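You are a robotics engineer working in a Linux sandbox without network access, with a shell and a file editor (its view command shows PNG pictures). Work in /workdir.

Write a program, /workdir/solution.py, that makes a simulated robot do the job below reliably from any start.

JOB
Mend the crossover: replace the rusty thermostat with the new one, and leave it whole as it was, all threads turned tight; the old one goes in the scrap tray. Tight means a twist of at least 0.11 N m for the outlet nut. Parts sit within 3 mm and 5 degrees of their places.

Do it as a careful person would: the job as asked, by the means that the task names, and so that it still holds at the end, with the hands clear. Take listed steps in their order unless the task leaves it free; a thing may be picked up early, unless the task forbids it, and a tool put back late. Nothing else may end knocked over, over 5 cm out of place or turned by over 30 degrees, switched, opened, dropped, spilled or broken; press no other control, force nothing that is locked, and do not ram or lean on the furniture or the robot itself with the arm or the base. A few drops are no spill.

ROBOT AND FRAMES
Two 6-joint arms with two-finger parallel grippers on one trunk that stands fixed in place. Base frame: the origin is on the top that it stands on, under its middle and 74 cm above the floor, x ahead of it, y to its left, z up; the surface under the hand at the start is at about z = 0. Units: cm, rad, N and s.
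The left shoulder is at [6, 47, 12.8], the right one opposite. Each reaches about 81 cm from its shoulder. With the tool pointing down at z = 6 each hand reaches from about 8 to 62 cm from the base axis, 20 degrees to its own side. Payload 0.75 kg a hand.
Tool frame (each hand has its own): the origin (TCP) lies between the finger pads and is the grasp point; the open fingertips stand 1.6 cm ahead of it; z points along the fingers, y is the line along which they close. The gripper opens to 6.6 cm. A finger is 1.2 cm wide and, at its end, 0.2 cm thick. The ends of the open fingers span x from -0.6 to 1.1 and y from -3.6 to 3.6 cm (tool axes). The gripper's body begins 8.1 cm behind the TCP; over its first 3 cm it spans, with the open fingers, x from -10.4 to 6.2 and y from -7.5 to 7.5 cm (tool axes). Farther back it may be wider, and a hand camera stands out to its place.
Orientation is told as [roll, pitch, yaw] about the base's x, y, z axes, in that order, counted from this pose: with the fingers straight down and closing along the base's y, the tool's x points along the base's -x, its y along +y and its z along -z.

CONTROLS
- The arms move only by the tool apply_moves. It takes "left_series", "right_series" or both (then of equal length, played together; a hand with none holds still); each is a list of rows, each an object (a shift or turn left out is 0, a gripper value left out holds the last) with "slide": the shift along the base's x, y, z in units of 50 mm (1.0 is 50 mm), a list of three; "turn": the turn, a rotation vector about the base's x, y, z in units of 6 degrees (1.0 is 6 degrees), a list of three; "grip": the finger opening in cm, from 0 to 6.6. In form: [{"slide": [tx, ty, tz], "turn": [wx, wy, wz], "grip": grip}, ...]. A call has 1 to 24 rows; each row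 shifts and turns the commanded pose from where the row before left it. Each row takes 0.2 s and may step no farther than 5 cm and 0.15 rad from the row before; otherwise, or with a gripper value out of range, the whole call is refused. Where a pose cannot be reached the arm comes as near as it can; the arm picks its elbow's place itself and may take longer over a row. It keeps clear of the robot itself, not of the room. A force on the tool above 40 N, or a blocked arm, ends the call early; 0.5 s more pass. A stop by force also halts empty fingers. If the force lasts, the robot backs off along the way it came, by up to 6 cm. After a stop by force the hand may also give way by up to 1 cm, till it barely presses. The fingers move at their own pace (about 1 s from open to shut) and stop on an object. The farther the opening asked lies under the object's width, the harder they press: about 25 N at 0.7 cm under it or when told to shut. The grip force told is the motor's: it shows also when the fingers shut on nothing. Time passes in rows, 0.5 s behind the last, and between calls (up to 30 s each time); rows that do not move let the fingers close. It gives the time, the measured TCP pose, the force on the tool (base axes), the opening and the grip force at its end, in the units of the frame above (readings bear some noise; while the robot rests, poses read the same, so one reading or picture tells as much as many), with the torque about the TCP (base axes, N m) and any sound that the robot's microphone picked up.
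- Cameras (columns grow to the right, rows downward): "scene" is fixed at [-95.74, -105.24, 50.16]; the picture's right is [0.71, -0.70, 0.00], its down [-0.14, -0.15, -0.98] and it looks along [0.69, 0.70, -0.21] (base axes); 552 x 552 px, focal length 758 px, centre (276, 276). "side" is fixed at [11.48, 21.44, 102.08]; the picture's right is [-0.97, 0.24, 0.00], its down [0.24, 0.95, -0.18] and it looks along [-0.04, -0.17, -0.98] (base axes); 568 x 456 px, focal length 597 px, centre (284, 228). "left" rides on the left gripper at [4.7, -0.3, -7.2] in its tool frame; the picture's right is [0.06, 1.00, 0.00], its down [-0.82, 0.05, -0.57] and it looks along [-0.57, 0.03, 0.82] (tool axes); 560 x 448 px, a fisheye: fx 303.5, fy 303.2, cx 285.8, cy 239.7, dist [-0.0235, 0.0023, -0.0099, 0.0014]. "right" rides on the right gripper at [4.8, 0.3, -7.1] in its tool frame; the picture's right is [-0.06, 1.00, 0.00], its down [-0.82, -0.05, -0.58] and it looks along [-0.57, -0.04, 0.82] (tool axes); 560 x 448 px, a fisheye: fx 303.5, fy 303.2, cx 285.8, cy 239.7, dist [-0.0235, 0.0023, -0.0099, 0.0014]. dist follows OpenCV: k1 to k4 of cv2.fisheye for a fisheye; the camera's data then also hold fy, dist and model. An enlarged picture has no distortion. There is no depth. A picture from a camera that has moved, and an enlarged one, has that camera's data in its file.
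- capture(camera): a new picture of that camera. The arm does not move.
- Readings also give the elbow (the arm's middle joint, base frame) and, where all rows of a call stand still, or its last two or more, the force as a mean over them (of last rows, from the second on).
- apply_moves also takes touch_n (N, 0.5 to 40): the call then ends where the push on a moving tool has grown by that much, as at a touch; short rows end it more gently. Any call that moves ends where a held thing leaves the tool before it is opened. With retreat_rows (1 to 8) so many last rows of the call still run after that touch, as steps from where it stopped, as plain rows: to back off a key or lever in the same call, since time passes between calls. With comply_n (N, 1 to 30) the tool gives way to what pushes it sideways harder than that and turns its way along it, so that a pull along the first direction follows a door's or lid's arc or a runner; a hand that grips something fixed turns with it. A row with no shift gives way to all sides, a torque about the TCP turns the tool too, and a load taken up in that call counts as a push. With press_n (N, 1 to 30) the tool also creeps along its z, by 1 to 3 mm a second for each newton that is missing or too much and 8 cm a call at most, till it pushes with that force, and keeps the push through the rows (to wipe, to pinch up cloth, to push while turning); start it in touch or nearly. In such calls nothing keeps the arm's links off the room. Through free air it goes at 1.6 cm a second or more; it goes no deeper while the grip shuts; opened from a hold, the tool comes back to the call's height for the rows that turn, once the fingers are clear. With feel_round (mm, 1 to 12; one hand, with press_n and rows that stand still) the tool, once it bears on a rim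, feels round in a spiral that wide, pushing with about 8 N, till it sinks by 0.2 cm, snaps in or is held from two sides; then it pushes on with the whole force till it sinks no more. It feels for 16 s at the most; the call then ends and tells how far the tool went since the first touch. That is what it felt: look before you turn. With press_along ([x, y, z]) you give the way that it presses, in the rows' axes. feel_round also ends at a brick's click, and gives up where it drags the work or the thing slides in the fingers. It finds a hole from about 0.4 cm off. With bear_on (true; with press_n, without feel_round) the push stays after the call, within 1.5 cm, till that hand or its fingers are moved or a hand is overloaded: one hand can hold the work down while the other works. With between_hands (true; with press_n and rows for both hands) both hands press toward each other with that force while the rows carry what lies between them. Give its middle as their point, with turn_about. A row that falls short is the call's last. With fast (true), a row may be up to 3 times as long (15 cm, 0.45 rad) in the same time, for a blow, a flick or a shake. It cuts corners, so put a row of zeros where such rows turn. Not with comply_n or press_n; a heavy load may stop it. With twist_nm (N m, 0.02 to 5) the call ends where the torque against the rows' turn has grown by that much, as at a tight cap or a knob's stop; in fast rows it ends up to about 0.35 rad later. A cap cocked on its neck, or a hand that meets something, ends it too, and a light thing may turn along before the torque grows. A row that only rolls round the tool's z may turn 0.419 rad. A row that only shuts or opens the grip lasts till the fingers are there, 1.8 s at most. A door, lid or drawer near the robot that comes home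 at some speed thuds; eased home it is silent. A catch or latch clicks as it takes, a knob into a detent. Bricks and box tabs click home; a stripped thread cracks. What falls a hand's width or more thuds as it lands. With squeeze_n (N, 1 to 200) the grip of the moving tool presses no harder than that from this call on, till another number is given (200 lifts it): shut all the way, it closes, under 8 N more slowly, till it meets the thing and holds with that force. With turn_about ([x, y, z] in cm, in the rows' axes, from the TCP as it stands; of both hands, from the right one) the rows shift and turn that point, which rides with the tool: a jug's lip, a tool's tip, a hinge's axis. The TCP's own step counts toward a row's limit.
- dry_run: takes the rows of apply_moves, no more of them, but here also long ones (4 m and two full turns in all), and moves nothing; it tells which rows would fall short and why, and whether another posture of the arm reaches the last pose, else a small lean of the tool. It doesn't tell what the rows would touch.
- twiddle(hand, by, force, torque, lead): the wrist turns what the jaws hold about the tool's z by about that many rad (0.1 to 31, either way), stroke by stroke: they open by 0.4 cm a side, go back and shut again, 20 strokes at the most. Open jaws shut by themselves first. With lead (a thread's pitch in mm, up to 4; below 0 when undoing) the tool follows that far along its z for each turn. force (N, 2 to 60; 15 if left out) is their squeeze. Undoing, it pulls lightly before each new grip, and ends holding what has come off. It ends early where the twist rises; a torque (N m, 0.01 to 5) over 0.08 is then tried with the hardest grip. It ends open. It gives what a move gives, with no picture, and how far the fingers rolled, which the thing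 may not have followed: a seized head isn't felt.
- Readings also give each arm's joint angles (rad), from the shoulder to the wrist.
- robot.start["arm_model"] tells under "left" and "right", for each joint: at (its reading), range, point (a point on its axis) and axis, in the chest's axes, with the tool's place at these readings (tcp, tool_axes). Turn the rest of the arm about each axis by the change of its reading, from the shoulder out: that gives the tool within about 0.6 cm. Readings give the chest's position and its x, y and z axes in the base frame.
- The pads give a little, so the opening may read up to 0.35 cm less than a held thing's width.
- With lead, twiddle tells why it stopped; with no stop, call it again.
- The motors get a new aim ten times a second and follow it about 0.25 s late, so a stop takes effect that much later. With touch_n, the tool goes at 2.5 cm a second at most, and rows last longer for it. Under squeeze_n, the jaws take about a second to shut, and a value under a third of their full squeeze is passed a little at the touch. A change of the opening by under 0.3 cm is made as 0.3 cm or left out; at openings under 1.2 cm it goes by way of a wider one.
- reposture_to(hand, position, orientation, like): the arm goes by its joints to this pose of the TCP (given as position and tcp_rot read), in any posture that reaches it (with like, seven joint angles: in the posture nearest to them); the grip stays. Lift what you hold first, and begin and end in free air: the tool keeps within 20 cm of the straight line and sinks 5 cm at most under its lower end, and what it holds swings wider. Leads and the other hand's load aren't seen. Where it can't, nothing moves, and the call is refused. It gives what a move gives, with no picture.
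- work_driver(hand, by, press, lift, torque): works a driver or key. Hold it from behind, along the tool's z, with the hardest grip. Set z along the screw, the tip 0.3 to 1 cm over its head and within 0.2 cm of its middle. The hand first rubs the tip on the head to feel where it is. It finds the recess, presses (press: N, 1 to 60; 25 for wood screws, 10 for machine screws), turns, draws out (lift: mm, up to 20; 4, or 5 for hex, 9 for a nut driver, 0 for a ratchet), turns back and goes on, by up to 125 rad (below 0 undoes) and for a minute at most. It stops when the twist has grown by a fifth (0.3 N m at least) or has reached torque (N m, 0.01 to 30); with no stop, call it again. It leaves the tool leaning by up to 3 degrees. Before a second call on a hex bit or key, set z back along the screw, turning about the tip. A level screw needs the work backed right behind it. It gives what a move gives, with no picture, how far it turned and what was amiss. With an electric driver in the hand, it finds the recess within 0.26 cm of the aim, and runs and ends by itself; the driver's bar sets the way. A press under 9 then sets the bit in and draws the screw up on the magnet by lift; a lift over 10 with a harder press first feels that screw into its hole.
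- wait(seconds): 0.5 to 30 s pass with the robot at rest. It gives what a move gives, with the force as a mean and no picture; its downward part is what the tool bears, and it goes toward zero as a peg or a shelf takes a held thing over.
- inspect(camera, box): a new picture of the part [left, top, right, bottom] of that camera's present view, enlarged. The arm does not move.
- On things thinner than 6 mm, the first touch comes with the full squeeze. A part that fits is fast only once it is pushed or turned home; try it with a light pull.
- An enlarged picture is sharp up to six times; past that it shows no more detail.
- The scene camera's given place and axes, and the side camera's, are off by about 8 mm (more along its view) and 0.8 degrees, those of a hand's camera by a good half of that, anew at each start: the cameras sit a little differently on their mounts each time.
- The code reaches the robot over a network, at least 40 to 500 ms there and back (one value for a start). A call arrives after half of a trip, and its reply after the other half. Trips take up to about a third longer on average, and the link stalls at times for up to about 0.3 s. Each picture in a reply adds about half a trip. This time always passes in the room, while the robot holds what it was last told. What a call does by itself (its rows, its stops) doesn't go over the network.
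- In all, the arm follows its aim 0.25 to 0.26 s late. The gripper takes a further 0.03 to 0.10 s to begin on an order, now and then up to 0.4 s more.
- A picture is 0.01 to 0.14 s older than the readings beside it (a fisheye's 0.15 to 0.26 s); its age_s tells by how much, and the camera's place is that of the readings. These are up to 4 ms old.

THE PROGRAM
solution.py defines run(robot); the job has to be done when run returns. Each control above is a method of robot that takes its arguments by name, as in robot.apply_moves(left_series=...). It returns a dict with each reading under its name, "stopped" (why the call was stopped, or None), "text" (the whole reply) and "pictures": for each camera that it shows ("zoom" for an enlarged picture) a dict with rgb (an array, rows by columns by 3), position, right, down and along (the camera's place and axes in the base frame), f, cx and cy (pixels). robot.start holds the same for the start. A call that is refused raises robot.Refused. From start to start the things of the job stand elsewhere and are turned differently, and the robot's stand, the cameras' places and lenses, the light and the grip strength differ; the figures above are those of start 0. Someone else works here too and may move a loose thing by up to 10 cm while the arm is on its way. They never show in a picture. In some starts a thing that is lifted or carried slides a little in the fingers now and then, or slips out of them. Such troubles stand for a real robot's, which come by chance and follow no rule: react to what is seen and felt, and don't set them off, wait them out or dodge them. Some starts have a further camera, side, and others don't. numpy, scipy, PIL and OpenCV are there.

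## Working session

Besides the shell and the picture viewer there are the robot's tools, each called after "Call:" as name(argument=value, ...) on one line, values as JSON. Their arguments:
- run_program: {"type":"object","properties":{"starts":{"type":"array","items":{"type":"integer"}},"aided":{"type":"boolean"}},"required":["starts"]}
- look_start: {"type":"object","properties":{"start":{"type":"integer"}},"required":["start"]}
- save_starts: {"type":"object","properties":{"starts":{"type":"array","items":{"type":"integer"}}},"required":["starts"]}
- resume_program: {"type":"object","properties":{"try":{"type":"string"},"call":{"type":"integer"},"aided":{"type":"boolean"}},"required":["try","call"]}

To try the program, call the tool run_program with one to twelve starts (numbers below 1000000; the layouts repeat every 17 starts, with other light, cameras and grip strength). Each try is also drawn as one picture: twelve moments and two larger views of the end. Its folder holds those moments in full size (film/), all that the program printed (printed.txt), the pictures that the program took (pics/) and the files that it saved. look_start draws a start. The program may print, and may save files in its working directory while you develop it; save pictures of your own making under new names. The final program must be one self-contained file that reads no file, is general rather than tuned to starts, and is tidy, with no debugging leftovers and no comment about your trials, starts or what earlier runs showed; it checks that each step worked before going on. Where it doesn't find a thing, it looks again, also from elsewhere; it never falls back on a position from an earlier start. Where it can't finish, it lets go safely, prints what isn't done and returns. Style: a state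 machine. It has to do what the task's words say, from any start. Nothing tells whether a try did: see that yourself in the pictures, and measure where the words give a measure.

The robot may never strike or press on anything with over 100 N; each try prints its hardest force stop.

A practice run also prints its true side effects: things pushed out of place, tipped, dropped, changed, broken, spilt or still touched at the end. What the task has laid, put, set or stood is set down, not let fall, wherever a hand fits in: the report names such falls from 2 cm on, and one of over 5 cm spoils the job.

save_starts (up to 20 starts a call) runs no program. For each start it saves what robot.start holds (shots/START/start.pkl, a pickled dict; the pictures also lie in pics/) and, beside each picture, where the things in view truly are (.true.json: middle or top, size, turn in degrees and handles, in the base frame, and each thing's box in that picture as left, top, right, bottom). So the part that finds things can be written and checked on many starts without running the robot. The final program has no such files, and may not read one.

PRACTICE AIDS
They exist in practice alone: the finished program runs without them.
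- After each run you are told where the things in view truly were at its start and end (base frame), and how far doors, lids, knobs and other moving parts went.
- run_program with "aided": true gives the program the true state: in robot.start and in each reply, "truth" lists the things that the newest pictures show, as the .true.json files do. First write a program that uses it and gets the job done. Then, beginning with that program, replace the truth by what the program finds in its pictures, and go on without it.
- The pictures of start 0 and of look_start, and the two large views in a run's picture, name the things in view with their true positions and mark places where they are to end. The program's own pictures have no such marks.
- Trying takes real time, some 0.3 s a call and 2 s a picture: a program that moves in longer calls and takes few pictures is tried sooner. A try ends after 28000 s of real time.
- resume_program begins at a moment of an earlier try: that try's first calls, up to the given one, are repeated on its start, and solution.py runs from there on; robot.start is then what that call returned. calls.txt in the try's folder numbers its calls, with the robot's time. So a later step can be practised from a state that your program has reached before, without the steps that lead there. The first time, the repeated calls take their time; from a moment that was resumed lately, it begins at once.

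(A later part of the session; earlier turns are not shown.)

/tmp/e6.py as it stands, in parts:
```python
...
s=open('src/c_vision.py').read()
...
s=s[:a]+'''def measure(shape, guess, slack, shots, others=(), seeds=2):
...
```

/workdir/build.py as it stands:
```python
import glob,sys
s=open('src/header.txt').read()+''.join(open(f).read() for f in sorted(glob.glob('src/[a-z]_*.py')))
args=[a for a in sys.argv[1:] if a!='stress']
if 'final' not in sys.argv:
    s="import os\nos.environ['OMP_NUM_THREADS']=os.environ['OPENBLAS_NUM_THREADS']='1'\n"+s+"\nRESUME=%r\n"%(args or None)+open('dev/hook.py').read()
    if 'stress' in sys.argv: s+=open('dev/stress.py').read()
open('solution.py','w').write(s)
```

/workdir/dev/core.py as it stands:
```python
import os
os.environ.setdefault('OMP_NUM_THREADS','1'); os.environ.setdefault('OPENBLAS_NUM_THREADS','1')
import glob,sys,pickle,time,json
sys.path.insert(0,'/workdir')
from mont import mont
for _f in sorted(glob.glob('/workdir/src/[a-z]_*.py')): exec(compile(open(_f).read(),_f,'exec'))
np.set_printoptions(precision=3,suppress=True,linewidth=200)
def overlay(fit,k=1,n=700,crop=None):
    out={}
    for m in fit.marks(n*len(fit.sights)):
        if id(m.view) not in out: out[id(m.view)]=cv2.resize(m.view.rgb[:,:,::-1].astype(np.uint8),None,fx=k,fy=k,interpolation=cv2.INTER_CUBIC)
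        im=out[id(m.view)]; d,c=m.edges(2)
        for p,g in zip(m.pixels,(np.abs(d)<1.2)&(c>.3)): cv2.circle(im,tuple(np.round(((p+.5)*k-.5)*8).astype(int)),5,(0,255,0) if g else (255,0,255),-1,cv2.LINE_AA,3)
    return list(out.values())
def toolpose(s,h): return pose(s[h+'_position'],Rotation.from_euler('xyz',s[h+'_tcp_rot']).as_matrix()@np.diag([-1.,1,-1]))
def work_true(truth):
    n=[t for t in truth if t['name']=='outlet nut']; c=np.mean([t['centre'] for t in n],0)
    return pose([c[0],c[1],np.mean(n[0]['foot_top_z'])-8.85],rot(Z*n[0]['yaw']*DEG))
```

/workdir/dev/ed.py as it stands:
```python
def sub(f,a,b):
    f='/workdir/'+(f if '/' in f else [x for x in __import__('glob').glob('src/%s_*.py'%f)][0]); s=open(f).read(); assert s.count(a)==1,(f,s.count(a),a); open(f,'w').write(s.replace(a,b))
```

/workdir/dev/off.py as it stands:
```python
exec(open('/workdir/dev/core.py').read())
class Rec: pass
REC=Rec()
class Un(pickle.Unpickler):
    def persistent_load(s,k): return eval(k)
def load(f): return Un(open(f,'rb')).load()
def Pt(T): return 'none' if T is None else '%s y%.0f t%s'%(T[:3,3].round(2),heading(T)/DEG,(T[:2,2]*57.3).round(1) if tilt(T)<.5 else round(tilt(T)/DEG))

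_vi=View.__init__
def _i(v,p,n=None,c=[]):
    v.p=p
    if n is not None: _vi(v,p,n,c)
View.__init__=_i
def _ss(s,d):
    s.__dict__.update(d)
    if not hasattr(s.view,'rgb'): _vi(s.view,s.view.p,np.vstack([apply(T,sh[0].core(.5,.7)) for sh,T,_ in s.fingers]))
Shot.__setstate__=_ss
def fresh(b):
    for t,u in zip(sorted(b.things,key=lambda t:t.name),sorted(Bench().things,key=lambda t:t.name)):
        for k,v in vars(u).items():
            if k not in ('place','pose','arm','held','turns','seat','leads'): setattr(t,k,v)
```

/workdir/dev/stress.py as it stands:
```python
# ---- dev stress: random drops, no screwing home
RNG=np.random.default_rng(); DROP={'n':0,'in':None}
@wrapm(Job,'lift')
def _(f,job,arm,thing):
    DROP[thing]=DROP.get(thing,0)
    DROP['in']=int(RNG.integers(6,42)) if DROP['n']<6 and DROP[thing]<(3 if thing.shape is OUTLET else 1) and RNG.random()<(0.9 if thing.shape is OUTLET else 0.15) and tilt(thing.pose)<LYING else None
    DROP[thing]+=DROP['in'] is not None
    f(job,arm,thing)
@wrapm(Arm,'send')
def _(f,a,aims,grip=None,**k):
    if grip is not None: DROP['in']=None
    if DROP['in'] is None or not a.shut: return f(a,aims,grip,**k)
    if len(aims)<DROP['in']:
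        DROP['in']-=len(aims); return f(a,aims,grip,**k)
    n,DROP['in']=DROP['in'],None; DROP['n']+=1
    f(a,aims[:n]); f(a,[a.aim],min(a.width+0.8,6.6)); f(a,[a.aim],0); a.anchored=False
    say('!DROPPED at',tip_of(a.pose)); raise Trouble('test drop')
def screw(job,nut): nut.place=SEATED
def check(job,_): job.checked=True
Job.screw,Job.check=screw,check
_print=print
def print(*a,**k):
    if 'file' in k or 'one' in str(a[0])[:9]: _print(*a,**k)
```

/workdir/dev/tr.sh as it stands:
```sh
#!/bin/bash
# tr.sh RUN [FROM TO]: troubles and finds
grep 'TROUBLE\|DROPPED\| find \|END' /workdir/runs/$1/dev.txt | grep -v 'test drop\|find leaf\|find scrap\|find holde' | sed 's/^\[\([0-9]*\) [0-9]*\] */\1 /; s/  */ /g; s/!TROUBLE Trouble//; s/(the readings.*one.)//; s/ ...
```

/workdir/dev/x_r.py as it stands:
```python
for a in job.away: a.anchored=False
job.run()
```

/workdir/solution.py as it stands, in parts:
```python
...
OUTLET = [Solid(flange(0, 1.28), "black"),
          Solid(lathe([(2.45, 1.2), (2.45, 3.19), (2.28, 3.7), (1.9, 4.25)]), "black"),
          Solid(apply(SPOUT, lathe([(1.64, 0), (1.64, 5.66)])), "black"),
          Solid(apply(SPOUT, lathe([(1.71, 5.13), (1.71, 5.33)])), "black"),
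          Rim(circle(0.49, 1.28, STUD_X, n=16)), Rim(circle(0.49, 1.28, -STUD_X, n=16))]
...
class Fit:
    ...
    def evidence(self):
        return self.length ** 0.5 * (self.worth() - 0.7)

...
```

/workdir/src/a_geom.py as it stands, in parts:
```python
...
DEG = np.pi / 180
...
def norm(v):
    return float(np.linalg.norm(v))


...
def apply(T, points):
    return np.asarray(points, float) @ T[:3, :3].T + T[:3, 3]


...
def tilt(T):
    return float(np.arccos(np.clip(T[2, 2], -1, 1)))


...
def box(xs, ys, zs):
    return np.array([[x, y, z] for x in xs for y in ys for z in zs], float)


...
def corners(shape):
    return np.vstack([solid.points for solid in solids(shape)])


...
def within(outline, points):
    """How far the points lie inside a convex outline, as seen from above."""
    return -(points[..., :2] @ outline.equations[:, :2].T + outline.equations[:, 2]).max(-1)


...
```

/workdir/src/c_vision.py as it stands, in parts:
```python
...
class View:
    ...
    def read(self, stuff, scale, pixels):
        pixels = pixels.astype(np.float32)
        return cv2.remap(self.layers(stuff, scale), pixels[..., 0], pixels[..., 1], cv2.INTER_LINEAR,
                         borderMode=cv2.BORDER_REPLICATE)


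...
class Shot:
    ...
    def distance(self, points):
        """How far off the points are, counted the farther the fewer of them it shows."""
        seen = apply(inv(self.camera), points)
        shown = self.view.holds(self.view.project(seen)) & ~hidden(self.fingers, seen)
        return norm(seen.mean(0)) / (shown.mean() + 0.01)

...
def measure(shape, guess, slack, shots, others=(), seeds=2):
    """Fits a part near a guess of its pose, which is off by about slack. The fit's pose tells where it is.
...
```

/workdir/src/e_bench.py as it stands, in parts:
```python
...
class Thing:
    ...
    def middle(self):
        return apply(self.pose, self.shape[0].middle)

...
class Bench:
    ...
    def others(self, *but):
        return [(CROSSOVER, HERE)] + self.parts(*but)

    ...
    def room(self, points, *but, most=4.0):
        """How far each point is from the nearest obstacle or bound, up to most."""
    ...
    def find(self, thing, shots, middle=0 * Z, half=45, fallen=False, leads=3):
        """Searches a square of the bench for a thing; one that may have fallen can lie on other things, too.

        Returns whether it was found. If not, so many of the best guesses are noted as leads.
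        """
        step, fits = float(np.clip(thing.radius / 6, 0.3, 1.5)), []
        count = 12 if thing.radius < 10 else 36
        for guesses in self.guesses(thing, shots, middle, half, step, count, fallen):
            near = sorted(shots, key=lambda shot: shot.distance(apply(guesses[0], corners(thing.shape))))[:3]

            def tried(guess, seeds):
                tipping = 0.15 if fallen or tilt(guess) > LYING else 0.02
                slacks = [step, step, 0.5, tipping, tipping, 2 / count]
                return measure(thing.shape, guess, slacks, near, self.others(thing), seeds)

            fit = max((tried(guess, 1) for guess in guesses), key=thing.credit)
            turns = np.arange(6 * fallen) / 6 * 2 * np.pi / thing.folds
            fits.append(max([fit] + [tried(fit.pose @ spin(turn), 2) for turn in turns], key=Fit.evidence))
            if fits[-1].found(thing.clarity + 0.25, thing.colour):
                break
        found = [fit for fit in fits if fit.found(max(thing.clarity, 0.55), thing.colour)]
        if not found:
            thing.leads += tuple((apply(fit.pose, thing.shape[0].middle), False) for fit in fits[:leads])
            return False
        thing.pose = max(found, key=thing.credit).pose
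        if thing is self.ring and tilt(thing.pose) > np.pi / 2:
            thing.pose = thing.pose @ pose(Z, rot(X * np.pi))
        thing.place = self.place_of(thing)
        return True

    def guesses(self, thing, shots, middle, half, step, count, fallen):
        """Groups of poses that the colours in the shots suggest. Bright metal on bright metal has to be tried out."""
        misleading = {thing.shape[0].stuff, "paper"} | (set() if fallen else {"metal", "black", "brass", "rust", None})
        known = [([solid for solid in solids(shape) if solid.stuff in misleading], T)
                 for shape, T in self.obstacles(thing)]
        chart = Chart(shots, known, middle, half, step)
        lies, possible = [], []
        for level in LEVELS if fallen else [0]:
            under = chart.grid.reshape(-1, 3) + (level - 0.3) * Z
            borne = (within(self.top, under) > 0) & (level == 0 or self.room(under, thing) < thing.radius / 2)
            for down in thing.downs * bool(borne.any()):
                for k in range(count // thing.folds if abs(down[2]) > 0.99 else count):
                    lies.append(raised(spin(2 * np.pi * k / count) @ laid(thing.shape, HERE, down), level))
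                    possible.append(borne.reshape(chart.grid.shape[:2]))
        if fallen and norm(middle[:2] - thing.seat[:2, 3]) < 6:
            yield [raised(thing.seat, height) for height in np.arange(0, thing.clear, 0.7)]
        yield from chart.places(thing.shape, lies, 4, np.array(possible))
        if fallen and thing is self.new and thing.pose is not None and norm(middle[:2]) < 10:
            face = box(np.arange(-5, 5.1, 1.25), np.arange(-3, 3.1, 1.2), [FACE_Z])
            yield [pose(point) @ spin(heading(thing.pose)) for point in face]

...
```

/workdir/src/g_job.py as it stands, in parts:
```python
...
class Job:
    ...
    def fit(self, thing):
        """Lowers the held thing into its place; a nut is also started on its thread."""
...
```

Call:
run_program(starts=[330,331,332,333,334,335], aided=true)

```text
start 330: the program ran to its end; ended at 1198 s after 575 calls; force stops 0; side effects: none; picture: runs/064_start330/film.png
truly, at the start (base frame, cm): new thermostat middle [27.7, -18.8, 1.7], turned 71.0 degrees; water outlet middle [17.9, -5.3, 10.8], turned -95.0 degrees; outlet nut middle [17.8, 0.3, 8.3], turned -95.0 degrees; outlet nut middle [16.9, -10.8, 8.3], turned -95.0 degrees; scrap top [16.3, 24.0, -0.1], turned -95.0 degrees; thermostat leaflet middle [45.0, -9.4, 12.7], turned -104.0 degrees; thermostat holder middle [10.7, -31.8, 1.1], turned -95.0 degrees; scrap tray middle [16.3, 24.0, 1.2], turned -95.0 degrees
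truly, at the end (base frame, cm): new thermostat middle [17.4, -5.2, 6.1], turned -95.0 degrees; water outlet middle [18.0, -5.2, 10.8], turned -94.0 degrees; outlet nut middle [17.8, 0.3, 9.0], turned -154.0 degrees; outlet nut middle [16.9, -10.8, 9.0], turned -96.0 degrees; scrap top [16.3, 23.9, -0.1], turned -95.0 degrees; thermostat holder middle [10.7, -31.8, 1.1], turned -95.0 degrees; scrap tray middle [16.3, 23.9, 1.2], turned -95.0 degrees; thermostat leaflet middle [45.0, -9.4, 12.7], turned -104.0 degrees
Done: the new thermostat is in, both nuts are tight, the old one is in the tray.

start 331: the program ran to its end; ended at 902 s after 458 calls; force stops 0; side effects: none; picture: runs/064_start331/film.png
truly, at the start (base frame, cm): new thermostat middle [17.3, -20.3, 1.9], turned 155.0 degrees; water outlet middle [16.9, -1.4, 10.8], turned -78.0 degrees; outlet nut middle [15.2, 4.0, 8.3], turned -78.0 degrees; outlet nut middle [17.4, -7.0, 8.3], turned -78.0 degrees; scrap top [7.1, 26.2, -0.1], turned -78.0 degrees; thermostat leaflet middle [44.0, 15.4, 12.7], turned -83.0 degrees; thermostat holder middle [17.3, -28.8, 1.1], turned -78.0 degrees; scrap tray middle [7.1, 26.2, 1.2], turned -78.0 degrees
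truly, at the end (base frame, cm): new thermostat middle [16.3, -1.4, 6.1], turned -78.0 degrees; water outlet middle [16.9, -1.3, 10.8], turned -78.0 degrees; outlet nut middle [15.2, 4.0, 9.0], turned 43.0 degrees; outlet nut middle [17.4, -7.0, 9.0], turned -79.0 degrees; rusty thermostat middle [7.2, 26.1, 2.3], turned -77.0 degrees; scrap top [7.1, 26.2, -0.1], turned -78.0 degrees; thermostat holder middle [17.3, -28.8, 1.1], turned -78.0 degrees; thermostat leaflet middle [44.0, 15.4, 12.7], turned -83.0 degrees; scrap tray middle [7.1, 26.2, 1.2], turned -78.0 degrees
Done: the new thermostat is in, both nuts are tight, the old one is in the tray.

start 332: the program ran to its end; ended at 1420 s after 526 calls; force stops 0; side effects: ts outlet on the floor; picture: runs/064_start332/film.png
truly, at the start (base frame, cm): new thermostat middle [20.8, 36.2, 2.3], turned -159.0 degrees; water outlet middle [8.7, 3.1, 11.3], turned 98.0 degrees; outlet nut middle [10.1, -2.3, 8.8], turned 98.0 degrees; outlet nut middle [8.5, 8.7, 8.8], turned 98.0 degrees; scrap top [16.7, -25.1, 0.3], turned 98.0 degrees; thermostat holder middle [10.1, 30.6, 1.5], turned 98.0 degrees; scrap tray middle [16.7, -25.1, 1.6], turned 98.0 degrees
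truly, at the end (base frame, cm): new thermostat middle [9.3, 3.2, 6.5], turned -81.0 degrees; outlet seal middle [9.3, 3.2, 7.3], turned 97.0 degrees; water outlet middle [58.3, 16.0, -69.7], turned 89.0 degrees; outlet nut middle [-1.0, -17.5, 0.5], turned -82.0 degrees; outlet nut middle [18.4, 16.4, 0.5], turned 99.0 degrees; rusty thermostat middle [16.8, -25.0, 2.7], turned 97.0 degrees; scrap top [16.7, -25.0, 0.3], turned 98.0 degrees; scrap tray middle [16.7, -25.0, 1.6], turned 98.0 degrees; thermostat holder middle [10.1, 30.6, 1.5], turned 98.0 degrees
Not done: the water outlet is still on the bench; the outlet nut is still on the bench; the outlet nut is still on the bench.

start 333: the program ran to its end; ended at 1004 s after 500 calls; force stops 0; side effects: none; picture: runs/064_start333/film.png
truly, at the start (base frame, cm): new thermostat middle [25.6, -23.2, 2.2], turned -132.0 degrees; water outlet middle [19.9, -0.6, 11.1], turned -86.0 degrees; outlet nut middle [19.0, 4.9, 8.7], turned -86.0 degrees; outlet nut middle [19.7, -6.2, 8.7], turned -86.0 degrees; scrap top [14.0, 28.1, 0.2], turned -86.0 degrees; thermostat leaflet middle [45.4, -1.9, 13.1], turned -77.0 degrees; scrap tray middle [14.0, 28.1, 1.5], turned -86.0 degrees; thermostat holder middle [16.6, -27.9, 1.4], turned -86.0 degrees
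truly, at the end (base frame, cm): new thermostat middle [19.3, -0.7, 6.4], turned -85.0 degrees; water outlet middle [20.0, -0.7, 11.1], turned -86.0 degrees; outlet nut middle [19.0, 4.9, 9.3], turned -146.0 degrees; outlet nut middle [19.7, -6.2, 9.3], turned -88.0 degrees; rusty thermostat middle [14.1, 27.9, 2.6], turned -85.0 degrees; scrap top [14.0, 28.1, 0.2], turned -86.0 degrees; thermostat holder middle [16.6, -27.9, 1.4], turned -86.0 degrees; scrap tray middle [14.0, 28.1, 1.5], turned -86.0 degrees; thermostat leaflet middle [45.4, -1.9, 13.1], turned -77.0 degrees
Done: the new thermostat is in, both nuts are tight, the old one is in the tray.

start 334: the program ran to its end; ended at 1286 s after 566 calls; force stops 0; side effects: ts old was dropped, not set down; picture: runs/064_start334/film.png
truly, at the start (base frame, cm): new thermostat middle [26.4, -23.5, 1.6], turned 15.0 degrees; water outlet middle [18.5, -2.1, 10.6], turned -84.0 degrees; outlet nut middle [17.3, 3.4, 8.1], turned -84.0 degrees; outlet nut middle [18.4, -7.8, 8.1], turned -84.0 degrees; scrap top [11.6, 26.3, -0.4], turned -84.0 degrees; thermostat leaflet middle [40.6, 3.5, 12.5], turned -78.0 degrees; thermostat holder middle [16.0, -29.5, 0.8], turned -84.0 degrees; scrap tray middle [11.6, 26.3, 0.9], turned -84.0 degrees
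truly, at the end (base frame, cm): new thermostat middle [17.8, -2.2, 5.8], turned 93.0 degrees; water outlet middle [18.6, -2.0, 10.7], turned -84.0 degrees; outlet nut middle [17.3, 3.4, 8.7], turned 96.0 degrees; outlet nut middle [18.4, -7.8, 8.7], turned 35.0 degrees; rusty thermostat middle [11.6, 26.3, 2.0], turned -83.0 degrees; scrap top [11.6, 26.3, -0.4], turned -84.0 degrees; thermostat holder middle [16.0, -29.5, 0.8], turned -84.0 degrees; scrap tray middle [11.6, 26.3, 0.9], turned -84.0 degrees; thermostat leaflet middle [40.6, 3.5, 12.5], turned -78.0 degrees
Done: the new thermostat is in, both nuts are tight, the old one is in the tray.

start 335: the program ran to its end; ended at 1204 s after 516 calls; force stops 0; side effects: none; picture: runs/064_start335/film.png
truly, at the start (base frame, cm): new thermostat middle [25.1, -28.7, 1.9], turned 50.0 degrees; water outlet middle [20.1, -3.9, 10.8], turned -94.0 degrees; outlet nut middle [19.9, 1.8, 8.3], turned -94.0 degrees; outlet nut middle [19.1, -9.4, 8.3], turned -94.0 degrees; scrap top [18.1, 25.4, -0.1], turned -94.0 degrees; thermostat leaflet middle [46.2, 1.4, 12.7], turned -75.0 degrees; thermostat holder middle [13.1, -30.4, 1.1], turned -94.0 degrees; scrap tray middle [18.1, 25.4, 1.2], turned -94.0 degrees
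truly, at the end (base frame, cm): new thermostat middle [19.6, -3.8, 6.1], turned 86.0 degrees; water outlet middle [20.1, -3.9, 10.8], turned -94.0 degrees; outlet nut middle [19.9, 1.8, 9.0], turned -94.0 degrees; outlet nut middle [19.1, -9.4, 9.0], turned -94.0 degrees; rusty thermostat middle [18.3, 25.2, 2.3], turned -93.0 degrees; scrap top [18.1, 25.3, -0.1], turned -94.0 degrees; thermostat holder middle [13.1, -30.4, 1.1], turned -94.0 degrees; scrap tray middle [18.1, 25.3, 1.2], turned -94.0 degrees; thermostat leaflet middle [46.2, 1.4, 12.7], turned -75.0 degrees
Done: the new thermostat is in, both nuts are tight, the old one is in the tray.
```

```bash
cd /workdir && for r in runs/064_*; do echo "== $r drops $(grep -c DROPPED $r/dev.txt)"; bash dev/tr.sh $(basename $r) | grep -v 'find\|DROPPED' | cut -c1-100 | head -12; done
```

```text
== runs/064_start330 drops 5
539 (the outlet nut is not where it was) [take, close_in, confirm]
575 # END cpu 133
== runs/064_start331 drops 1
458 # END cpu 78
== runs/064_start332 drops 1
372 (the water outlet is not where it was) [take, close_in, confirm]
392 (the water outlet is not where it was) [take, close_in, confirm]
404 (the water outlet is not where it was) [take, close_in, confirm]
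414 (no hand can get at the water outlet) [take, grasp, best]
424 (no hand can get at the water outlet) [take, grasp, best]
439 (the water outlet is not where it was) [take, close_in, confirm]
457 (the left arm fell short) [take, settle, move, follow, send]
465 (the left arm fell short) [take, settle, move, follow, send]
467 (no hand can get at the water outlet) [take, grasp, best]
477 (the water outlet is not where it was) [take, close_in, confirm]
481 (the water outlet is not where it was) [take, close_in, confirm]
493 (the water outlet is not where it was) [take, close_in, confirm]
== runs/064_start333 drops 4
371 (the water outlet has slid in the fingers) [fit, check_hold]
381 (the water outlet is not where it was) [park, set_down, let_go, confirm]
403 (the water outlet has slid in the fingers) [fit, check_hold]
404 (stopped in row 8 (right hand): the held thing left the tool [park, travel, follow, send]
500 # END cpu 117
== runs/064_start334 drops 5
417 (the water outlet has slid in the fingers) [fit, check_hold]
438 (the water outlet is not where it was) [park, set_down, let_go, confirm]
566 # END cpu 188
== runs/064_start335 drops 3
463 (the nut has not caught its thread) [fit, start_thread]
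516 # END cpu 131
```

```bash
cd /workdir && grep 'rusty\|DROPPED' runs/064_start334/dev.txt | sed 's/  */ /g' | cut -c1-120 | head -30; echo; grep 'water\|grip\|DROPPED\|TROUBLE' runs/064_start332/dev.txt | awk -F'[][ ]' '$2>=345' | sed 's/  */ /g; s/array//g' | cut -c1-125 | head -90
```

```text
[212 449] !DROPPED at [ 9.22 -12.65 15.95]
[252 568] # take rusty thermostat 1 cpu 81
[258 585] see rusty seated [0. 0.12 4.2 ] y-1 t[ 0. -1.8] m0.63 l1.05 | T (0.0 0.0 4.2) y0 t0
[260 588] see rusty seated [0.05 0.11 4.2 ] y-1 t[-1.1 -1.6] m0.54 l0.97 | T (0.0 0.0 4.2) y0 t0
[268 602] see rusty held [0.06 0.18 7.89] y-1 t[ 0.3 -0.4] m0.68 l1.00 H[0.39 0.02 3.62] | T (0.0 0.2 7.9) y-1 t0
[268 602] # scrap rusty thermostat 1 cpu 84
[271 611] !DROPPED at [-24.62 -2.56 17.29]
[274 614] # search rusty thermostat 1 cpu 84
[281 631] find rusty True [-25.27 -2.51 0.67] y0 t[0.6 0.4] 13s | T (-25.2 -2.2 0.4) y0 t0
[281 631] # take rusty thermostat 2 cpu 98
[287 658] see rusty loose [-25.35 -2.47 0.6 ] y-1 t[ 0.6 -0. ] m0.77 l0.96 | T (-25.2 -2.2 0.4) y0 t0
[289 661] see rusty loose [-25.34 -2.44 0.55] y-2 t[ 0.4 -0.3] m0.77 l0.94 | T (-25.2 -2.2 0.4) y0 t0
[295 670] see rusty held [-25.28 -2.42 2.87] y-3 t[ 0.7 -0.1] m0.78 l0.97 H[0.32 0.02 3.47] | T (-25.2 -2.1 2.8) y-2 t0
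[295 670] # scrap rusty thermostat 2 cpu 101
[297 674] see rusty held [-29.44 -3.33 11.79] y-0 t[0.3 0.3] m0.85 l1.01 H[0.32 0.01 3.48] | T (-29.4 -3.0 11.6) y1 t0
[299 678] see rusty held [-29.3 -3.48 4.71] y0 t[ 0.1 -0.2] m0.85 l1.00 H[0.31 0.03 3.48] | T (-29.2 -3.1 4.6) y1 t0
[307 691] see rusty scrapped [-29.13 -3.53 0.5 ] y2 t[ 0.7 -0.4] m0.79 l0.92 | T (-29.0 -3.2 0.4) y1 t0
[356 794] !DROPPED at [-17.09 -16.12 19.84]
[412 914] !DROPPED at [ 6.93 -18.06 7.09]
[463 1045] !DROPPED at [-0.13 -0.21 12.69]

[352 674] grip l 0.47 32.9 tip [ 2.41 -15.6 0.37]
[367 697] # take water outlet 2 cpu 86
[372 709] ! UNSEEN water loose [-4.94 4.35 6.06] y85 t113 m0.31 l0.49 | T (5.9 -50.3 -74.0) y-9 t0
[372 709] find water False [([-5., 4., 6.]), ([-5., 4., 6.])] 3s | T (5.9 -50.3 -74.0) y-9 t0
[372 709] !TROUBLE Trouble('the water outlet is not where it was') ['take', 'close_in', 'confirm']
[372 709] # search water outlet 1 cpu 90
[382 738] find water True [0.29 1.77 8.07] y-11 t31 37s | T (5.9 -50.3 -74.0) y-9 t0
[382 738] # take water outlet 3 cpu 129
[389 789] see water astray [0.58 1.62 7.17] y-19 t35 m0.63 l0.65 | T (5.9 -50.3 -74.0) y-9 t0
[392 793] ! UNSEEN water astray [0.62 1.61 7.16] y-17 t35 m0.37 l0.52 | T (5.9 -50.3 -74.0) y-9 t0
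[392 793] !TROUBLE Trouble('the water outlet is not where it was') ['take', 'close_in', 'confirm']
[392 793] # search water outlet 1 cpu 130
[398 806] find water True [-0.27 0.47 2.99] y1 t[ 1.8 -25.4] 24s | T (5.9 -50.3 -74.0) y-9 t0
[398 806] # take water outlet 4 cpu 155
[402 835] see water loose [0.07 0.1 2.75] y-1 t[ -1. -18.7] m0.57 l0.75 | T (5.9 -50.3 -74.0) y-9 t0
[404 838] ! UNSEEN water loose [ 0.03 -0.38 2.41] y-1 t[ 1.1 -6.9] m0.46 l0.74 | T (5.9 -50.3 -74.0) y-9 t0
[404 838] find water False [([ 0., -0., 3.]), ([ 0., -0., 3.])] 3s | T (5.9 -50.3 -74.0) y-9 t0
[404 838] !TROUBLE Trouble('the water outlet is not where it was') ['take', 'close_in', 'confirm']
[404 838] # search water outlet 1 cpu 159
[414 872] find water True [-1.53 4.23 2.82] y31 t76 32s | T (5.9 -50.3 -74.0) y-9 t0
[414 872] # take water outlet 5 cpu 192
[414 872] !TROUBLE Trouble('no hand can get at the water outlet') ['take', 'grasp', 'best']
[414 872] # search water outlet 1 cpu 194
[424 924] find water True [1.64 7.48 3.2 ] y-81 t113 34s | T (5.9 -50.3 -74.0) y-9 t0
[424 924] # take water outlet 6 cpu 229
[424 924] !TROUBLE Trouble('no hand can get at the water outlet') ['take', 'grasp', 'best']
[424 924] # search water outlet 1 cpu 230
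[433 982] find water True [-9.63 1.43 0.35] y-25 t[-7. 3.4] 29s | T (5.9 -50.3 -74.0) y-9 t0
[433 982] # take water outlet 7 cpu 260
[439 1028] ! UNSEEN water loose [-8.26 -1.47 0.74] y-24 t[ 0.1 13.1] m0.27 l0.43 | T (5.9 -50.3 -74.0) y-9 t0
[439 1028] find water False [([-10., 1., 1.]), ([-10., 1., 1.])] 1s | T (5.9 -50.3 -74.0) y-9 t0
[439 1028] !TROUBLE Trouble('the water outlet is not where it was') ['take', 'close_in', 'confirm']
[439 1028] # search water outlet 1 cpu 264
[448 1048] find water True [-2.56 8.84 5.78] y-24 t138 31s | T (5.9 -50.3 -74.0) y-9 t0
[448 1048] # take water outlet 8 cpu 296
[453 1095] see water loose [-3.53 9.82 5.59] y-39 t131 m0.51 l0.70 | T (5.9 -50.3 -74.0) y-9 t0
[456 1098] see water loose [-3.95 9.71 5.43] y-46 t126 m0.56 l0.82 | T (5.9 -50.3 -74.0) y-9 t0
[457 1101] !TROUBLE Trouble('the left arm fell short') ['take', 'settle', 'move', 'follow', 'send']
[459 1103] # take water outlet 9 cpu 299
[462 1112] see water loose [-3.39 10.21 5.4 ] y-49 t126 m0.70 l0.96 | T (5.9 -50.3 -74.0) y-9 t0
[464 1114] see water loose [-3.43 10.16 5.38] y-48 t125 m0.64 l0.72 | T (5.9 -50.3 -74.0) y-9 t0
[465 1116] !TROUBLE Trouble('the left arm fell short') ['take', 'settle', 'move', 'follow', 'send']
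[467 1118] # take water outlet 10 cpu 301
[467 1118] !TROUBLE Trouble('no hand can get at the water outlet') ['take', 'grasp', 'best']
[467 1118] # search water outlet 1 cpu 303
[473 1137] find water True [-5.7 2.03 -0. ] y-52 t[-4.2 1.6] 15s | T (5.9 -50.3 -74.0) y-9 t0
[473 1137] # take water outlet 11 cpu 318
[477 1165] ! UNSEEN water loose [-6.55 1.18 -0.01] y-60 t[ 2. 10.3] m0.29 l0.48 | T (5.9 -50.3 -74.0) y-9 t0
[477 1165] find water True [-5.35 5.71 8.97] y46 t169 11s | T (5.9 -50.3 -74.0) y-9 t0
[477 1165] !TROUBLE Trouble('the water outlet is not where it was') ['take', 'close_in', 'confirm']
[477 1165] # take water outlet 12 cpu 331
[481 1188] ! UNSEEN water astray [-2.1 6.94 8.95] y47 t166 m0.48 l0.80 | T (5.9 -50.3 -74.0) y-9 t0
[481 1188] !TROUBLE Trouble('the water outlet is not where it was') ['take', 'close_in', 'confirm']
[481 1188] # search water outlet 1 cpu 332
[488 1201] find water True [ 0.62 2.49 -0.08] y155 t[3. 5.3] 32s | T (5.9 -50.3 -74.0) y-9 t0
[488 1201] # take water outlet 13 cpu 365
[493 1244] ! UNSEEN water loose [0.04 3.59 0.5 ] y154 t[-2.8 -2.8] m0.50 l0.65 | T (5.9 -50.3 -74.0) y-9 t0
[493 1244] find water False [([1., 3., 1.]), ([1., 3., 1.])] 3s | T (5.9 -50.3 -74.0) y-9 t0
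[493 1244] !TROUBLE Trouble('the water outlet is not where it was') ['take', 'close_in', 'confirm']
[493 1244] # search water outlet 1 cpu 370
[500 1264] find water True [ 1.55 10.25 2.21] y106 t84 16s | T (5.9 -50.3 -74.0) y-9 t0
[500 1264] # take water outlet 14 cpu 388
[500 1264] !TROUBLE Trouble('no hand can get at the water outlet') ['take', 'grasp', 'best']
[500 1264] # search water outlet 1 cpu 389
[502 1288] find water True [-6.15 5.64 9.52] y5 t141 15s | T (5.9 -50.3 -74.0) y-9 t0
[502 1288] # take water outlet 15 cpu 405
[510 1320] ! UNSEEN water astray [-8.23 6.51 8.46] y21 t124 m0.30 l0.66 | T (5.9 -50.3 -74.0) y-9 t0
[510 1320] !TROUBLE Trouble('the water outlet is not where it was') ['take', 'close_in', 'confirm']
[510 1320] # search water outlet 1 cpu 406
[517 1334] find water False [([-6., 5., 9.])] 29s | T (5.9 -50.3 -74.0) y-9 t0
[517 1334] !TROUBLE Trouble('the water outlet was not found') ['search']
[517 1334] # search water outlet 2 cpu 437
[522 1376] find water True [-3.3 9.77 8.86] y111 t115 31s | T (5.9 -50.3 -74.0) y-9 t0
```

View /workdir/runs/064_start332/film.png

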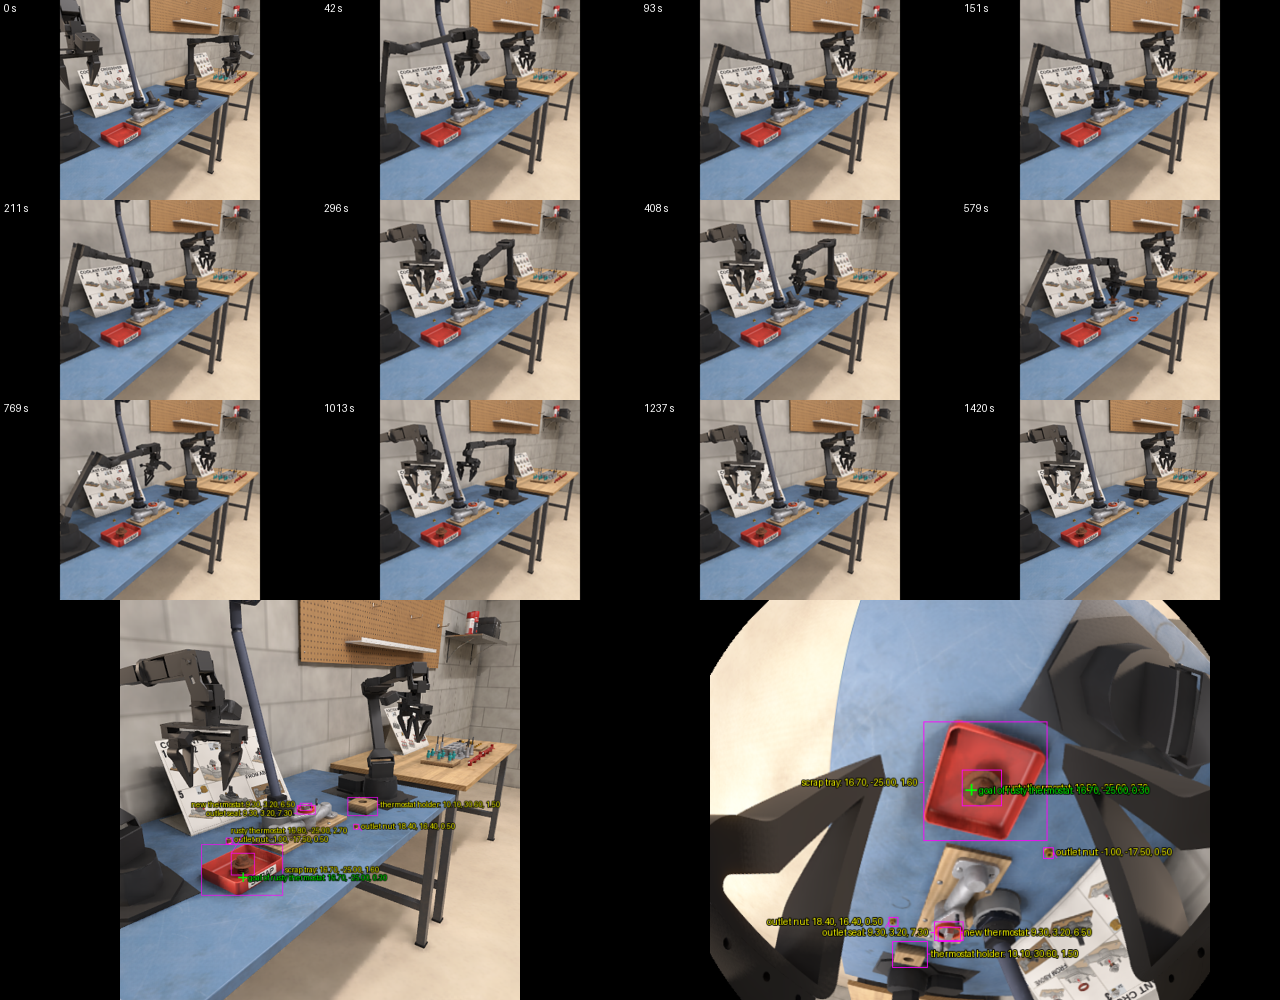

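```bash
cd /workdir && grep 'water\|DROPPED' runs/064_start332/dev.txt | awk -F'[][ ]' '$2<345' | sed 's/  */ /g; s/array//g' | cut -c1-125 | tail -6; cat > dev/t28.py <<'EOF'
exec(open('/workdir/dev/off.py').read())
import re,collections
res=collections.defaultdict(list)
for f in sorted(glob.glob('runs/*/dev.txt')):
    run=f.split('/')[1]
    if run<'036': continue
    for l in open(f):
        m=re.match(r'\[(\d+) \d+\] +find (\w+) ?\w? +True .*T \((\S+) (\S+) (\S+)\) y\S+ t(\d+)',l)
        if not m or m[2] not in('water','seal','new','rusty','outle'): continue
        try: job,W=load('runs/%s/s/%04d_job.pkl'%(run,int(m[1])))
        except Exception as e: continue
        b=job.bench; T=np.array([float(m[3]),float(m[4])])
        c=[t for t in b.things if t.name.startswith(m[2]) and t.pose is not None]
        t=min(c,key=lambda t:norm(t.middle[:2]-T))
        mid=apply(t.pose,corners(t.shape)); mid=(mid.min(0)+mid.max(0))/2
        good=norm(mid[:2]-T)<1+.3*t.radius and (abs(tilt(t.pose)/DEG-int(m[6]))<25 or m[2]=='seal')
        b.bounds=ConvexHull(box((-99,99),(-99,99),[0])[:,:2])
        r=b.room(apply(t.pose,corners(t.shape)),t).min()
        res[m[2],bool(good),bool(norm(mid[:2])<3)].append(round(float(r),1))
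for k in sorted(res): print(k,len(res[k]),sorted(res[k])[:(12 if k[1] else 40)])
EOF
python3 dev/t28.py
```

```text
[248 449] see water seated [0.03 0.01 6.96] y0 t[0.1 0.3] m0.78 l1.01 | T (-0.0 0.6 7.0) y0 t0
[254 461] see water held [-0.12 -0.06 10.23] y0 t[-0.1 0.6] m0.76 l1.17 H[0.94 0.01 1.78] | T (-0.1 0.5 10.2) y0 t0
[254 461] # park water outlet 1 cpu 37
[257 466] !DROPPED at [ 0.87 -7.03 14.01]
[260 469] # search water outlet 1 cpu 37
[269 490] find water True [-4.74 4.2 6.34] y77 t121 29s | T (5.9 -50.3 -74.0) y-9 t0
('new', False, False) 2 [-1.3, -0.7]
('new', True, False) 62 [-0.0, 0.1, 0.1, 0.3, 0.3, 0.4, 0.4, 0.4, 0.4, 0.4, 0.4, 0.4]
('new', True, True) 1 [-0.9]
('outle', False, False) 19 [-0.5, -0.3, 0.4, 0.4, 0.4, 0.4, 0.4, 0.4, 0.4, 0.4, 0.4, 0.4, 0.4, 0.4, 0.4, 0.4, 0.4, 0.4, 1.8]
('outle', True, False) 52 [-0.5, -0.5, -0.5, -0.5, -0.5, -0.3, -0.2, -0.2, -0.0, 0.1, 0.1, 0.1]
('rusty', False, False) 7 [-0.9, -0.8, -0.8, -0.7, -0.7, -0.6, -0.3]
('rusty', False, True) 2 [-1.0, -0.9]
('rusty', True, False) 24 [-0.4, -0.4, -0.3, -0.3, -0.3, -0.3, -0.3, -0.2, -0.1, -0.0, 0.0, 0.1]
('rusty', True, True) 6 [-1.5, -1.1, -1.0, -1.0, -1.0, -1.0]
('water', False, False) 10 [-2.6, -2.4, -2.0, -2.0, -2.0, -2.0, -2.0, -1.6, -1.5, -1.0]
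('water', False, True) 3 [-2.3, -1.2, -0.6]
('water', True, False) 24 [-0.5, -0.4, -0.4, -0.4, -0.4, 0.1, 0.2, 0.5, 0.6, 0.7, 0.8, 0.8]
('water', True, True) 3 [-0.0, -0.0, 0.2]
```

```bash
cd /workdir && python3 - <<'EOF'
exec(open('dev/ed.py').read())
sub('e','''            if fits[-1].found(thing.clarity + 0.25, thing.colour):
                break
        found = [fit for fit in fits if fit.found(max(thing.clarity, 0.55), thing.colour)]
''','''            if self.believes(thing, fits[-1], thing.clarity + 0.25):
                break
        found = [fit for fit in fits if self.believes(thing, fit, max(thing.clarity, 0.55))]
''')
sub('e','''    def guesses(self, thing,''','''    def believes(self, thing, fit, clarity):
        """Whether a fit is clear, and possible: the mast is as dark as the outlet, which can lie inside nothing."""
        if thing is self.outlet:
            points = apply(fit.pose, corners(thing.shape))
            if ((self.room(points, thing) < -1.1) & (within(self.bounds, points) > 0)).any():
                return False
        return fit.found(clarity, thing.colour)

    def guesses(self, thing,''')
EOF
python3 build.py 064_start332 260 /workdir/dev/x_r.py
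```

```text
(no output)
```

Call:
resume_program(try="064_start332", call=260, aided=true)

```text
start 332: the program ran to its end; ended at 3373 s after 672 calls; force stops 0; side effects: ts outlet on the floor; picture: runs/065_start332/film.png
truly, at the start (base frame, cm): new thermostat middle [20.8, 36.2, 2.3], turned -159.0 degrees; water outlet middle [8.7, 3.1, 11.3], turned 98.0 degrees; outlet nut middle [10.1, -2.3, 8.8], turned 98.0 degrees; outlet nut middle [8.5, 8.7, 8.8], turned 98.0 degrees; scrap top [16.7, -25.1, 0.3], turned 98.0 degrees; thermostat holder middle [10.1, 30.6, 1.5], turned 98.0 degrees; scrap tray middle [16.7, -25.1, 1.6], turned 98.0 degrees
truly, at the end (base frame, cm): new thermostat middle [9.2, 3.2, 6.5], turned -84.0 degrees; outlet seal middle [9.3, 3.2, 7.3], turned 95.0 degrees; water outlet middle [58.3, 16.0, -69.7], turned 89.0 degrees; outlet nut middle [-1.0, -17.5, 0.5], turned -82.0 degrees; outlet nut middle [18.4, 16.4, 0.5], turned 99.0 degrees; rusty thermostat middle [16.7, -25.1, 2.7], turned 99.0 degrees; scrap top [16.7, -25.0, 0.3], turned 98.0 degrees; scrap tray middle [16.7, -25.0, 1.6], turned 98.0 degrees; thermostat holder middle [10.1, 30.6, 1.5], turned 98.0 degrees
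search: the water outlet was not found
search: the water outlet was not found
search: there is no free way for the left arm
search: the water outlet was not found
take: the water outlet is not where it was
search: the water outlet was not found
search: the water outlet was not found
take: the water outlet is not where it was
search: the water outlet was not found
take: the water outlet is not where it was
take: the water outlet is not where it was
take: the water outlet is not where it was
take: the water outlet is not where it was
search: the water outlet was not found
search: the water outlet was not found
take: the jaws did not close on the water outlet
take: the water outlet is not where it was
search: the water outlet was not found
take: the water outlet is not where it was
search: the water outlet was not found
search: the water outlet was not found
search: the water outlet was not found
search: the water outlet was not found
search: the water outlet was not found
take: the water outlet is not where it was
search: the water outlet was not found
search: the water outlet was not found
search: the water outlet was not found
search: the water outlet was not found
take: the water outlet is not where it was
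search: the water outlet was not found
take: the water outlet is not where it was
search: the water outlet was not found
take: the water outlet is not where it was
search: the water outlet was not found
search: the water outlet was not found
take: the water outlet is not where it was
search: the water outlet was not found
search: the water outlet was not found
search: the water outlet was not found
search: the water outlet was not found
search: the water outlet was not found
take: the water outlet is not where it was
search: the water outlet was not found
search: the water outlet was not found
search: the water outlet was not found
search: the water outlet was not found
Not done: the water outlet is still on the bench; the outlet nut is still on the bench; the outlet nut is still on the bench.
```

```bash
cd /workdir && bash dev/tr.sh 065_start332 | grep -v 'was not found' | sed 's/| T.*//' | head -30; python3 build.py stress
```

```text
271 find water False [([ 1., -7., 13.])] 24s 
277 find water False [([ 0., 11., 4.])] 25s 
279 (there is no free way for the left arm) [search, look_from, travel, route, best]
313 find water False [([26., -1., 3.]), ([26., -7., 3.]), ([25., -1., 3.])] 27s 
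322 find water True [10.2 4.28 10.35] y157 t66 30s 
430 find water False [([10., 5., 11.]), ([10., 5., 11.])] 1s 
430 (the water outlet is not where it was) [take, close_in, confirm]
437 find water False [([10., 5., 11.])] 28s 
442 find water False [([-0., 11., 1.])] 28s 
444 find water True [6.75 5.12 7.77] y-3 t146 13s 
448 find water False [([7., 5., 7.]), ([7., 5., 7.])] 1s 
448 (the water outlet is not where it was) [take, close_in, confirm]
454 find water False [([7., 5., 7.])] 29s 
461 find water True [9.13 3.51 4.06] y-22 t137 30s 
466 find water False [([9., 4., 4.]), ([9., 4., 4.])] 1s 
466 (the water outlet is not where it was) [take, close_in, confirm]
473 find water True [10.45 1.01 -2.21] y89 t[-14.7 -4.3] 28s 
478 find water False [([10., 1., -2.]), ([10., 1., -2.])] 1s 
478 (the water outlet is not where it was) [take, close_in, confirm]
486 find water True [23.3 -0.2 8.32] y-119 t144 31s 
490 find water False [([24., -0., 8.]), ([24., -0., 8.])] 1s 
490 (the water outlet is not where it was) [take, close_in, confirm]
497 find water True [8.3 6.11 8.89] y137 t67 31s 
503 find water False [([8., 6., 9.]), ([8., 6., 9.])] 1s 
503 (the water outlet is not where it was) [take, close_in, confirm]
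511 find water False [([8., 6., 9.])] 31s 
517 find water False [([4., 4., 3.])] 30s 
522 find water True [-0.19 0.11 5.06] y-0 t[ 5.8 -17.3] 33s 
530 (the jaws did not close on the water outlet) [take]
538 find water True [10.3 3.98 -0.67] y155 t[-1. 12.3] 35s 
```

```bash
cd /workdir && sed -n '/def worth/,/^def /p' src/c_vision.py | head -50; cat > dev/t29.py <<'EOF'
exec(open('/workdir/dev/off.py').read())
import re,collections
res=collections.defaultdict(list)
for f in sorted(glob.glob('runs/*/dev.txt')):
    run=f.split('/')[1]
    if run<'036': continue
    for l in open(f):
        m=re.match(r'\[(\d+) \d+\] +find (water) True .*T \((\S+) (\S+) (\S+)\) y\S+ t(\d+)',l)
        if not m: continue
        try:
            job,W=load('runs/%s/s/%04d_job.pkl'%(run,int(m[1]))); _,_,shots,a=load('runs/%s/s/%04d_find.pkl'%(run,int(m[1])))
        except Exception as e: continue
        b=job.bench; T=np.array([float(m[3]),float(m[4])]); t=b.outlet
        pts=apply(t.pose,corners(t.shape)); mid=(pts.min(0)+pts.max(0))/2
        good=norm(mid[:2]-T)<3 and abs(tilt(t.pose)/DEG-int(m[6]))<25
        near=sorted(shots,key=lambda s:s.distance(pts))[:3]
        fit=measure(t.shape,t.pose,[.1,.1,.1,.02,.02,.02],near,b.others(t),1)
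        res[bool(good)].append('%.2f/%.2f/%d/%d/%.1f'%(fit.match,fit.likeness,fit.length/len(near),len(near),min(b.room(pts,t).min(),pts[:,2].min())))
for k in res: print(k,' '.join(sorted(res[k])))
EOF
python3 dev/t29.py
```

```text
    def worth(self):
        return self.match + 0.5 * self.likeness

    def evidence(self):
        return self.length ** 0.5 * (self.worth() - 0.7)

    def found(self, edges, colour):
        """Whether the part is there, with at least these shares of its edges and of its colour."""
        return self.match > edges and self.worth() > edges + 0.33 and self.filling >= colour and self.length > 50

    def marks(self, count):
        every = [Marks(sight, self.x, max(count // len(self.sights), 40)) for sight in self.sights]
        return [marks for marks in every if len(marks.pixels)]

    def seek(self, trials=500):
        """A random search that narrows down on ever sharper pictures."""
        root = 1.3 * np.eye(len(self.x))
        for _ in range(8):
            every = self.marks(160)
            if not every:
                break
            across = np.vstack([marks.across for marks in every])
            blur = np.sqrt(((across @ root) ** 2).sum(1).mean())
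            if blur < 1.5:
                break
            scale = int(2 ** np.clip(np.round(np.log2(blur / 4)), 0, 3))
            steps = self.random.standard_normal((trials, len(self.x))) @ root.T
            steps[0] = 0
            worth = sum(marks.likeness(steps, scale) for marks in every) / sum(marks.weight.sum() for marks in every)
            elite = steps[np.argsort(0.004 * ((self.x + steps) ** 2).sum(1) - worth)[:trials // 25]]
            self.x = self.x + elite[0]
            scatter = elite - elite.mean(0)
            root = np.linalg.cholesky(0.7 * scatter.T @ scatter / len(elite) + 0.06 * root @ root.T)
        return self

    def polish(self, reaches=(6, 4, 2.5, 2), count=500):
        """Robust least squares on the distances to the nearest edges."""
        for reach in reaches:
            every = self.marks(count)
            if not every:
                return self
            across = np.vstack([marks.across for marks in every])
            found, clear = np.hstack([marks.edges(reach) for marks in every])
            step = np.zeros(len(self.x))
            for tolerance in np.maximum(reach * np.array([0.5, 0.35, 0.25, 0.25]), 0.7):
                weight = clear / (1 + ((found - across @ step) / tolerance) ** 2) ** 2
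                sureness = across.T @ (across * weight[:, None]) + np.eye(len(step))
                step = np.linalg.solve(sureness, across.T @ (weight * found) - self.x)
            self.x = self.x + step
        self.spread = np.linalg.inv(sureness)
True 0.70/0.77/832/2/0.2 0.70/1.00/502/2/0.2 0.72/0.90/879/2/-0.0 0.73/0.91/938/1/-0.0 0.74/0.99/927/1/0.2 0.77/0.78/923/2/0.1 0.77/0.99/644/2/0.2 0.79/0.83/614/2/0.4 0.79/0.94/317/2/0.0 0.80/0.85/816/2/0.1 0.82/0.86/869/2/-0.0 0.82/1.07/667/2/-0.4 0.82/1.07/671/2/-0.4 0.83/0.79/788/2/0.0 0.84/0.77/828/2/-0.1 0.85/0.87/766/2/0.1 0.85/1.06/346/2/-0.1 0.85/1.09/882/1/-0.1 0.86/0.88/1328/1/-0.0 0.89/0.97/534/2/0.1 0.90/1.12/445/2/-0.4 0.90/1.13/447/2/-0.4 0.90/1.14/445/2/-0.5 0.91/0.83/895/2/0.2 0.91/0.86/632/2/0.4 0.91/0.95/971/2/0.2 0.93/1.25/549/2/0.2
False 0.55/0.70/241/2/-1.0 0.55/0.74/327/2/-1.5 0.55/0.91/206/2/1.7 0.55/0.97/170/1/-1.5 0.57/0.65/473/2/-0.8 0.57/0.79/105/2/-3.1 0.59/0.68/344/2/-2.1 0.59/0.71/223/2/-3.7 0.59/0.80/117/2/-2.3 0.59/0.91/270/1/-1.0 0.59/0.97/227/2/-2.0 0.60/0.72/283/1/-0.8 0.60/0.73/132/2/-1.6 0.61/0.86/121/2/0.1 0.61/0.86/155/2/2.2 0.61/0.86/427/1/-2.4 0.61/0.89/265/1/-0.4 0.61/1.00/128/2/1.3 0.63/0.84/304/2/-2.6 0.64/0.67/1025/2/-0.6 0.65/0.81/136/2/-0.3 0.66/0.98/128/2/0.3 0.68/0.65/156/2/-2.0 0.68/1.36/52/2/0.5 0.69/0.75/96/2/-3.0 0.73/1.08/146/2/-2.0 0.76/0.89/417/2/-1.2 0.77/1.32/49/2/1.1 0.90/0.90/107/2/-4.3
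```

```bash
cd /workdir && python3 - <<'EOF'
exec(open('dev/ed.py').read())
sub('e','''        """Whether a fit is clear, and possible: the mast is as dark as the outlet, which can lie inside nothing."""
''','''        """Whether a fit is clear. Shadows and the mast are as dark as the outlet: it must show well and lie free."""
''')
sub('e','''            if ((self.room(points, thing) < -1.1)''','''            if fit.evidence() < 10 or ((self.room(points, thing) < -1.1)''')
sub('dev/stress.py',"(0.9 if thing.shape is OUTLET else 0.15)","(0.9 if thing.shape is OUTLET else 0)")
EOF
python3 build.py final; awk 'length>120' solution.py | wc -l; python3 build.py stress
```

```text
0
```

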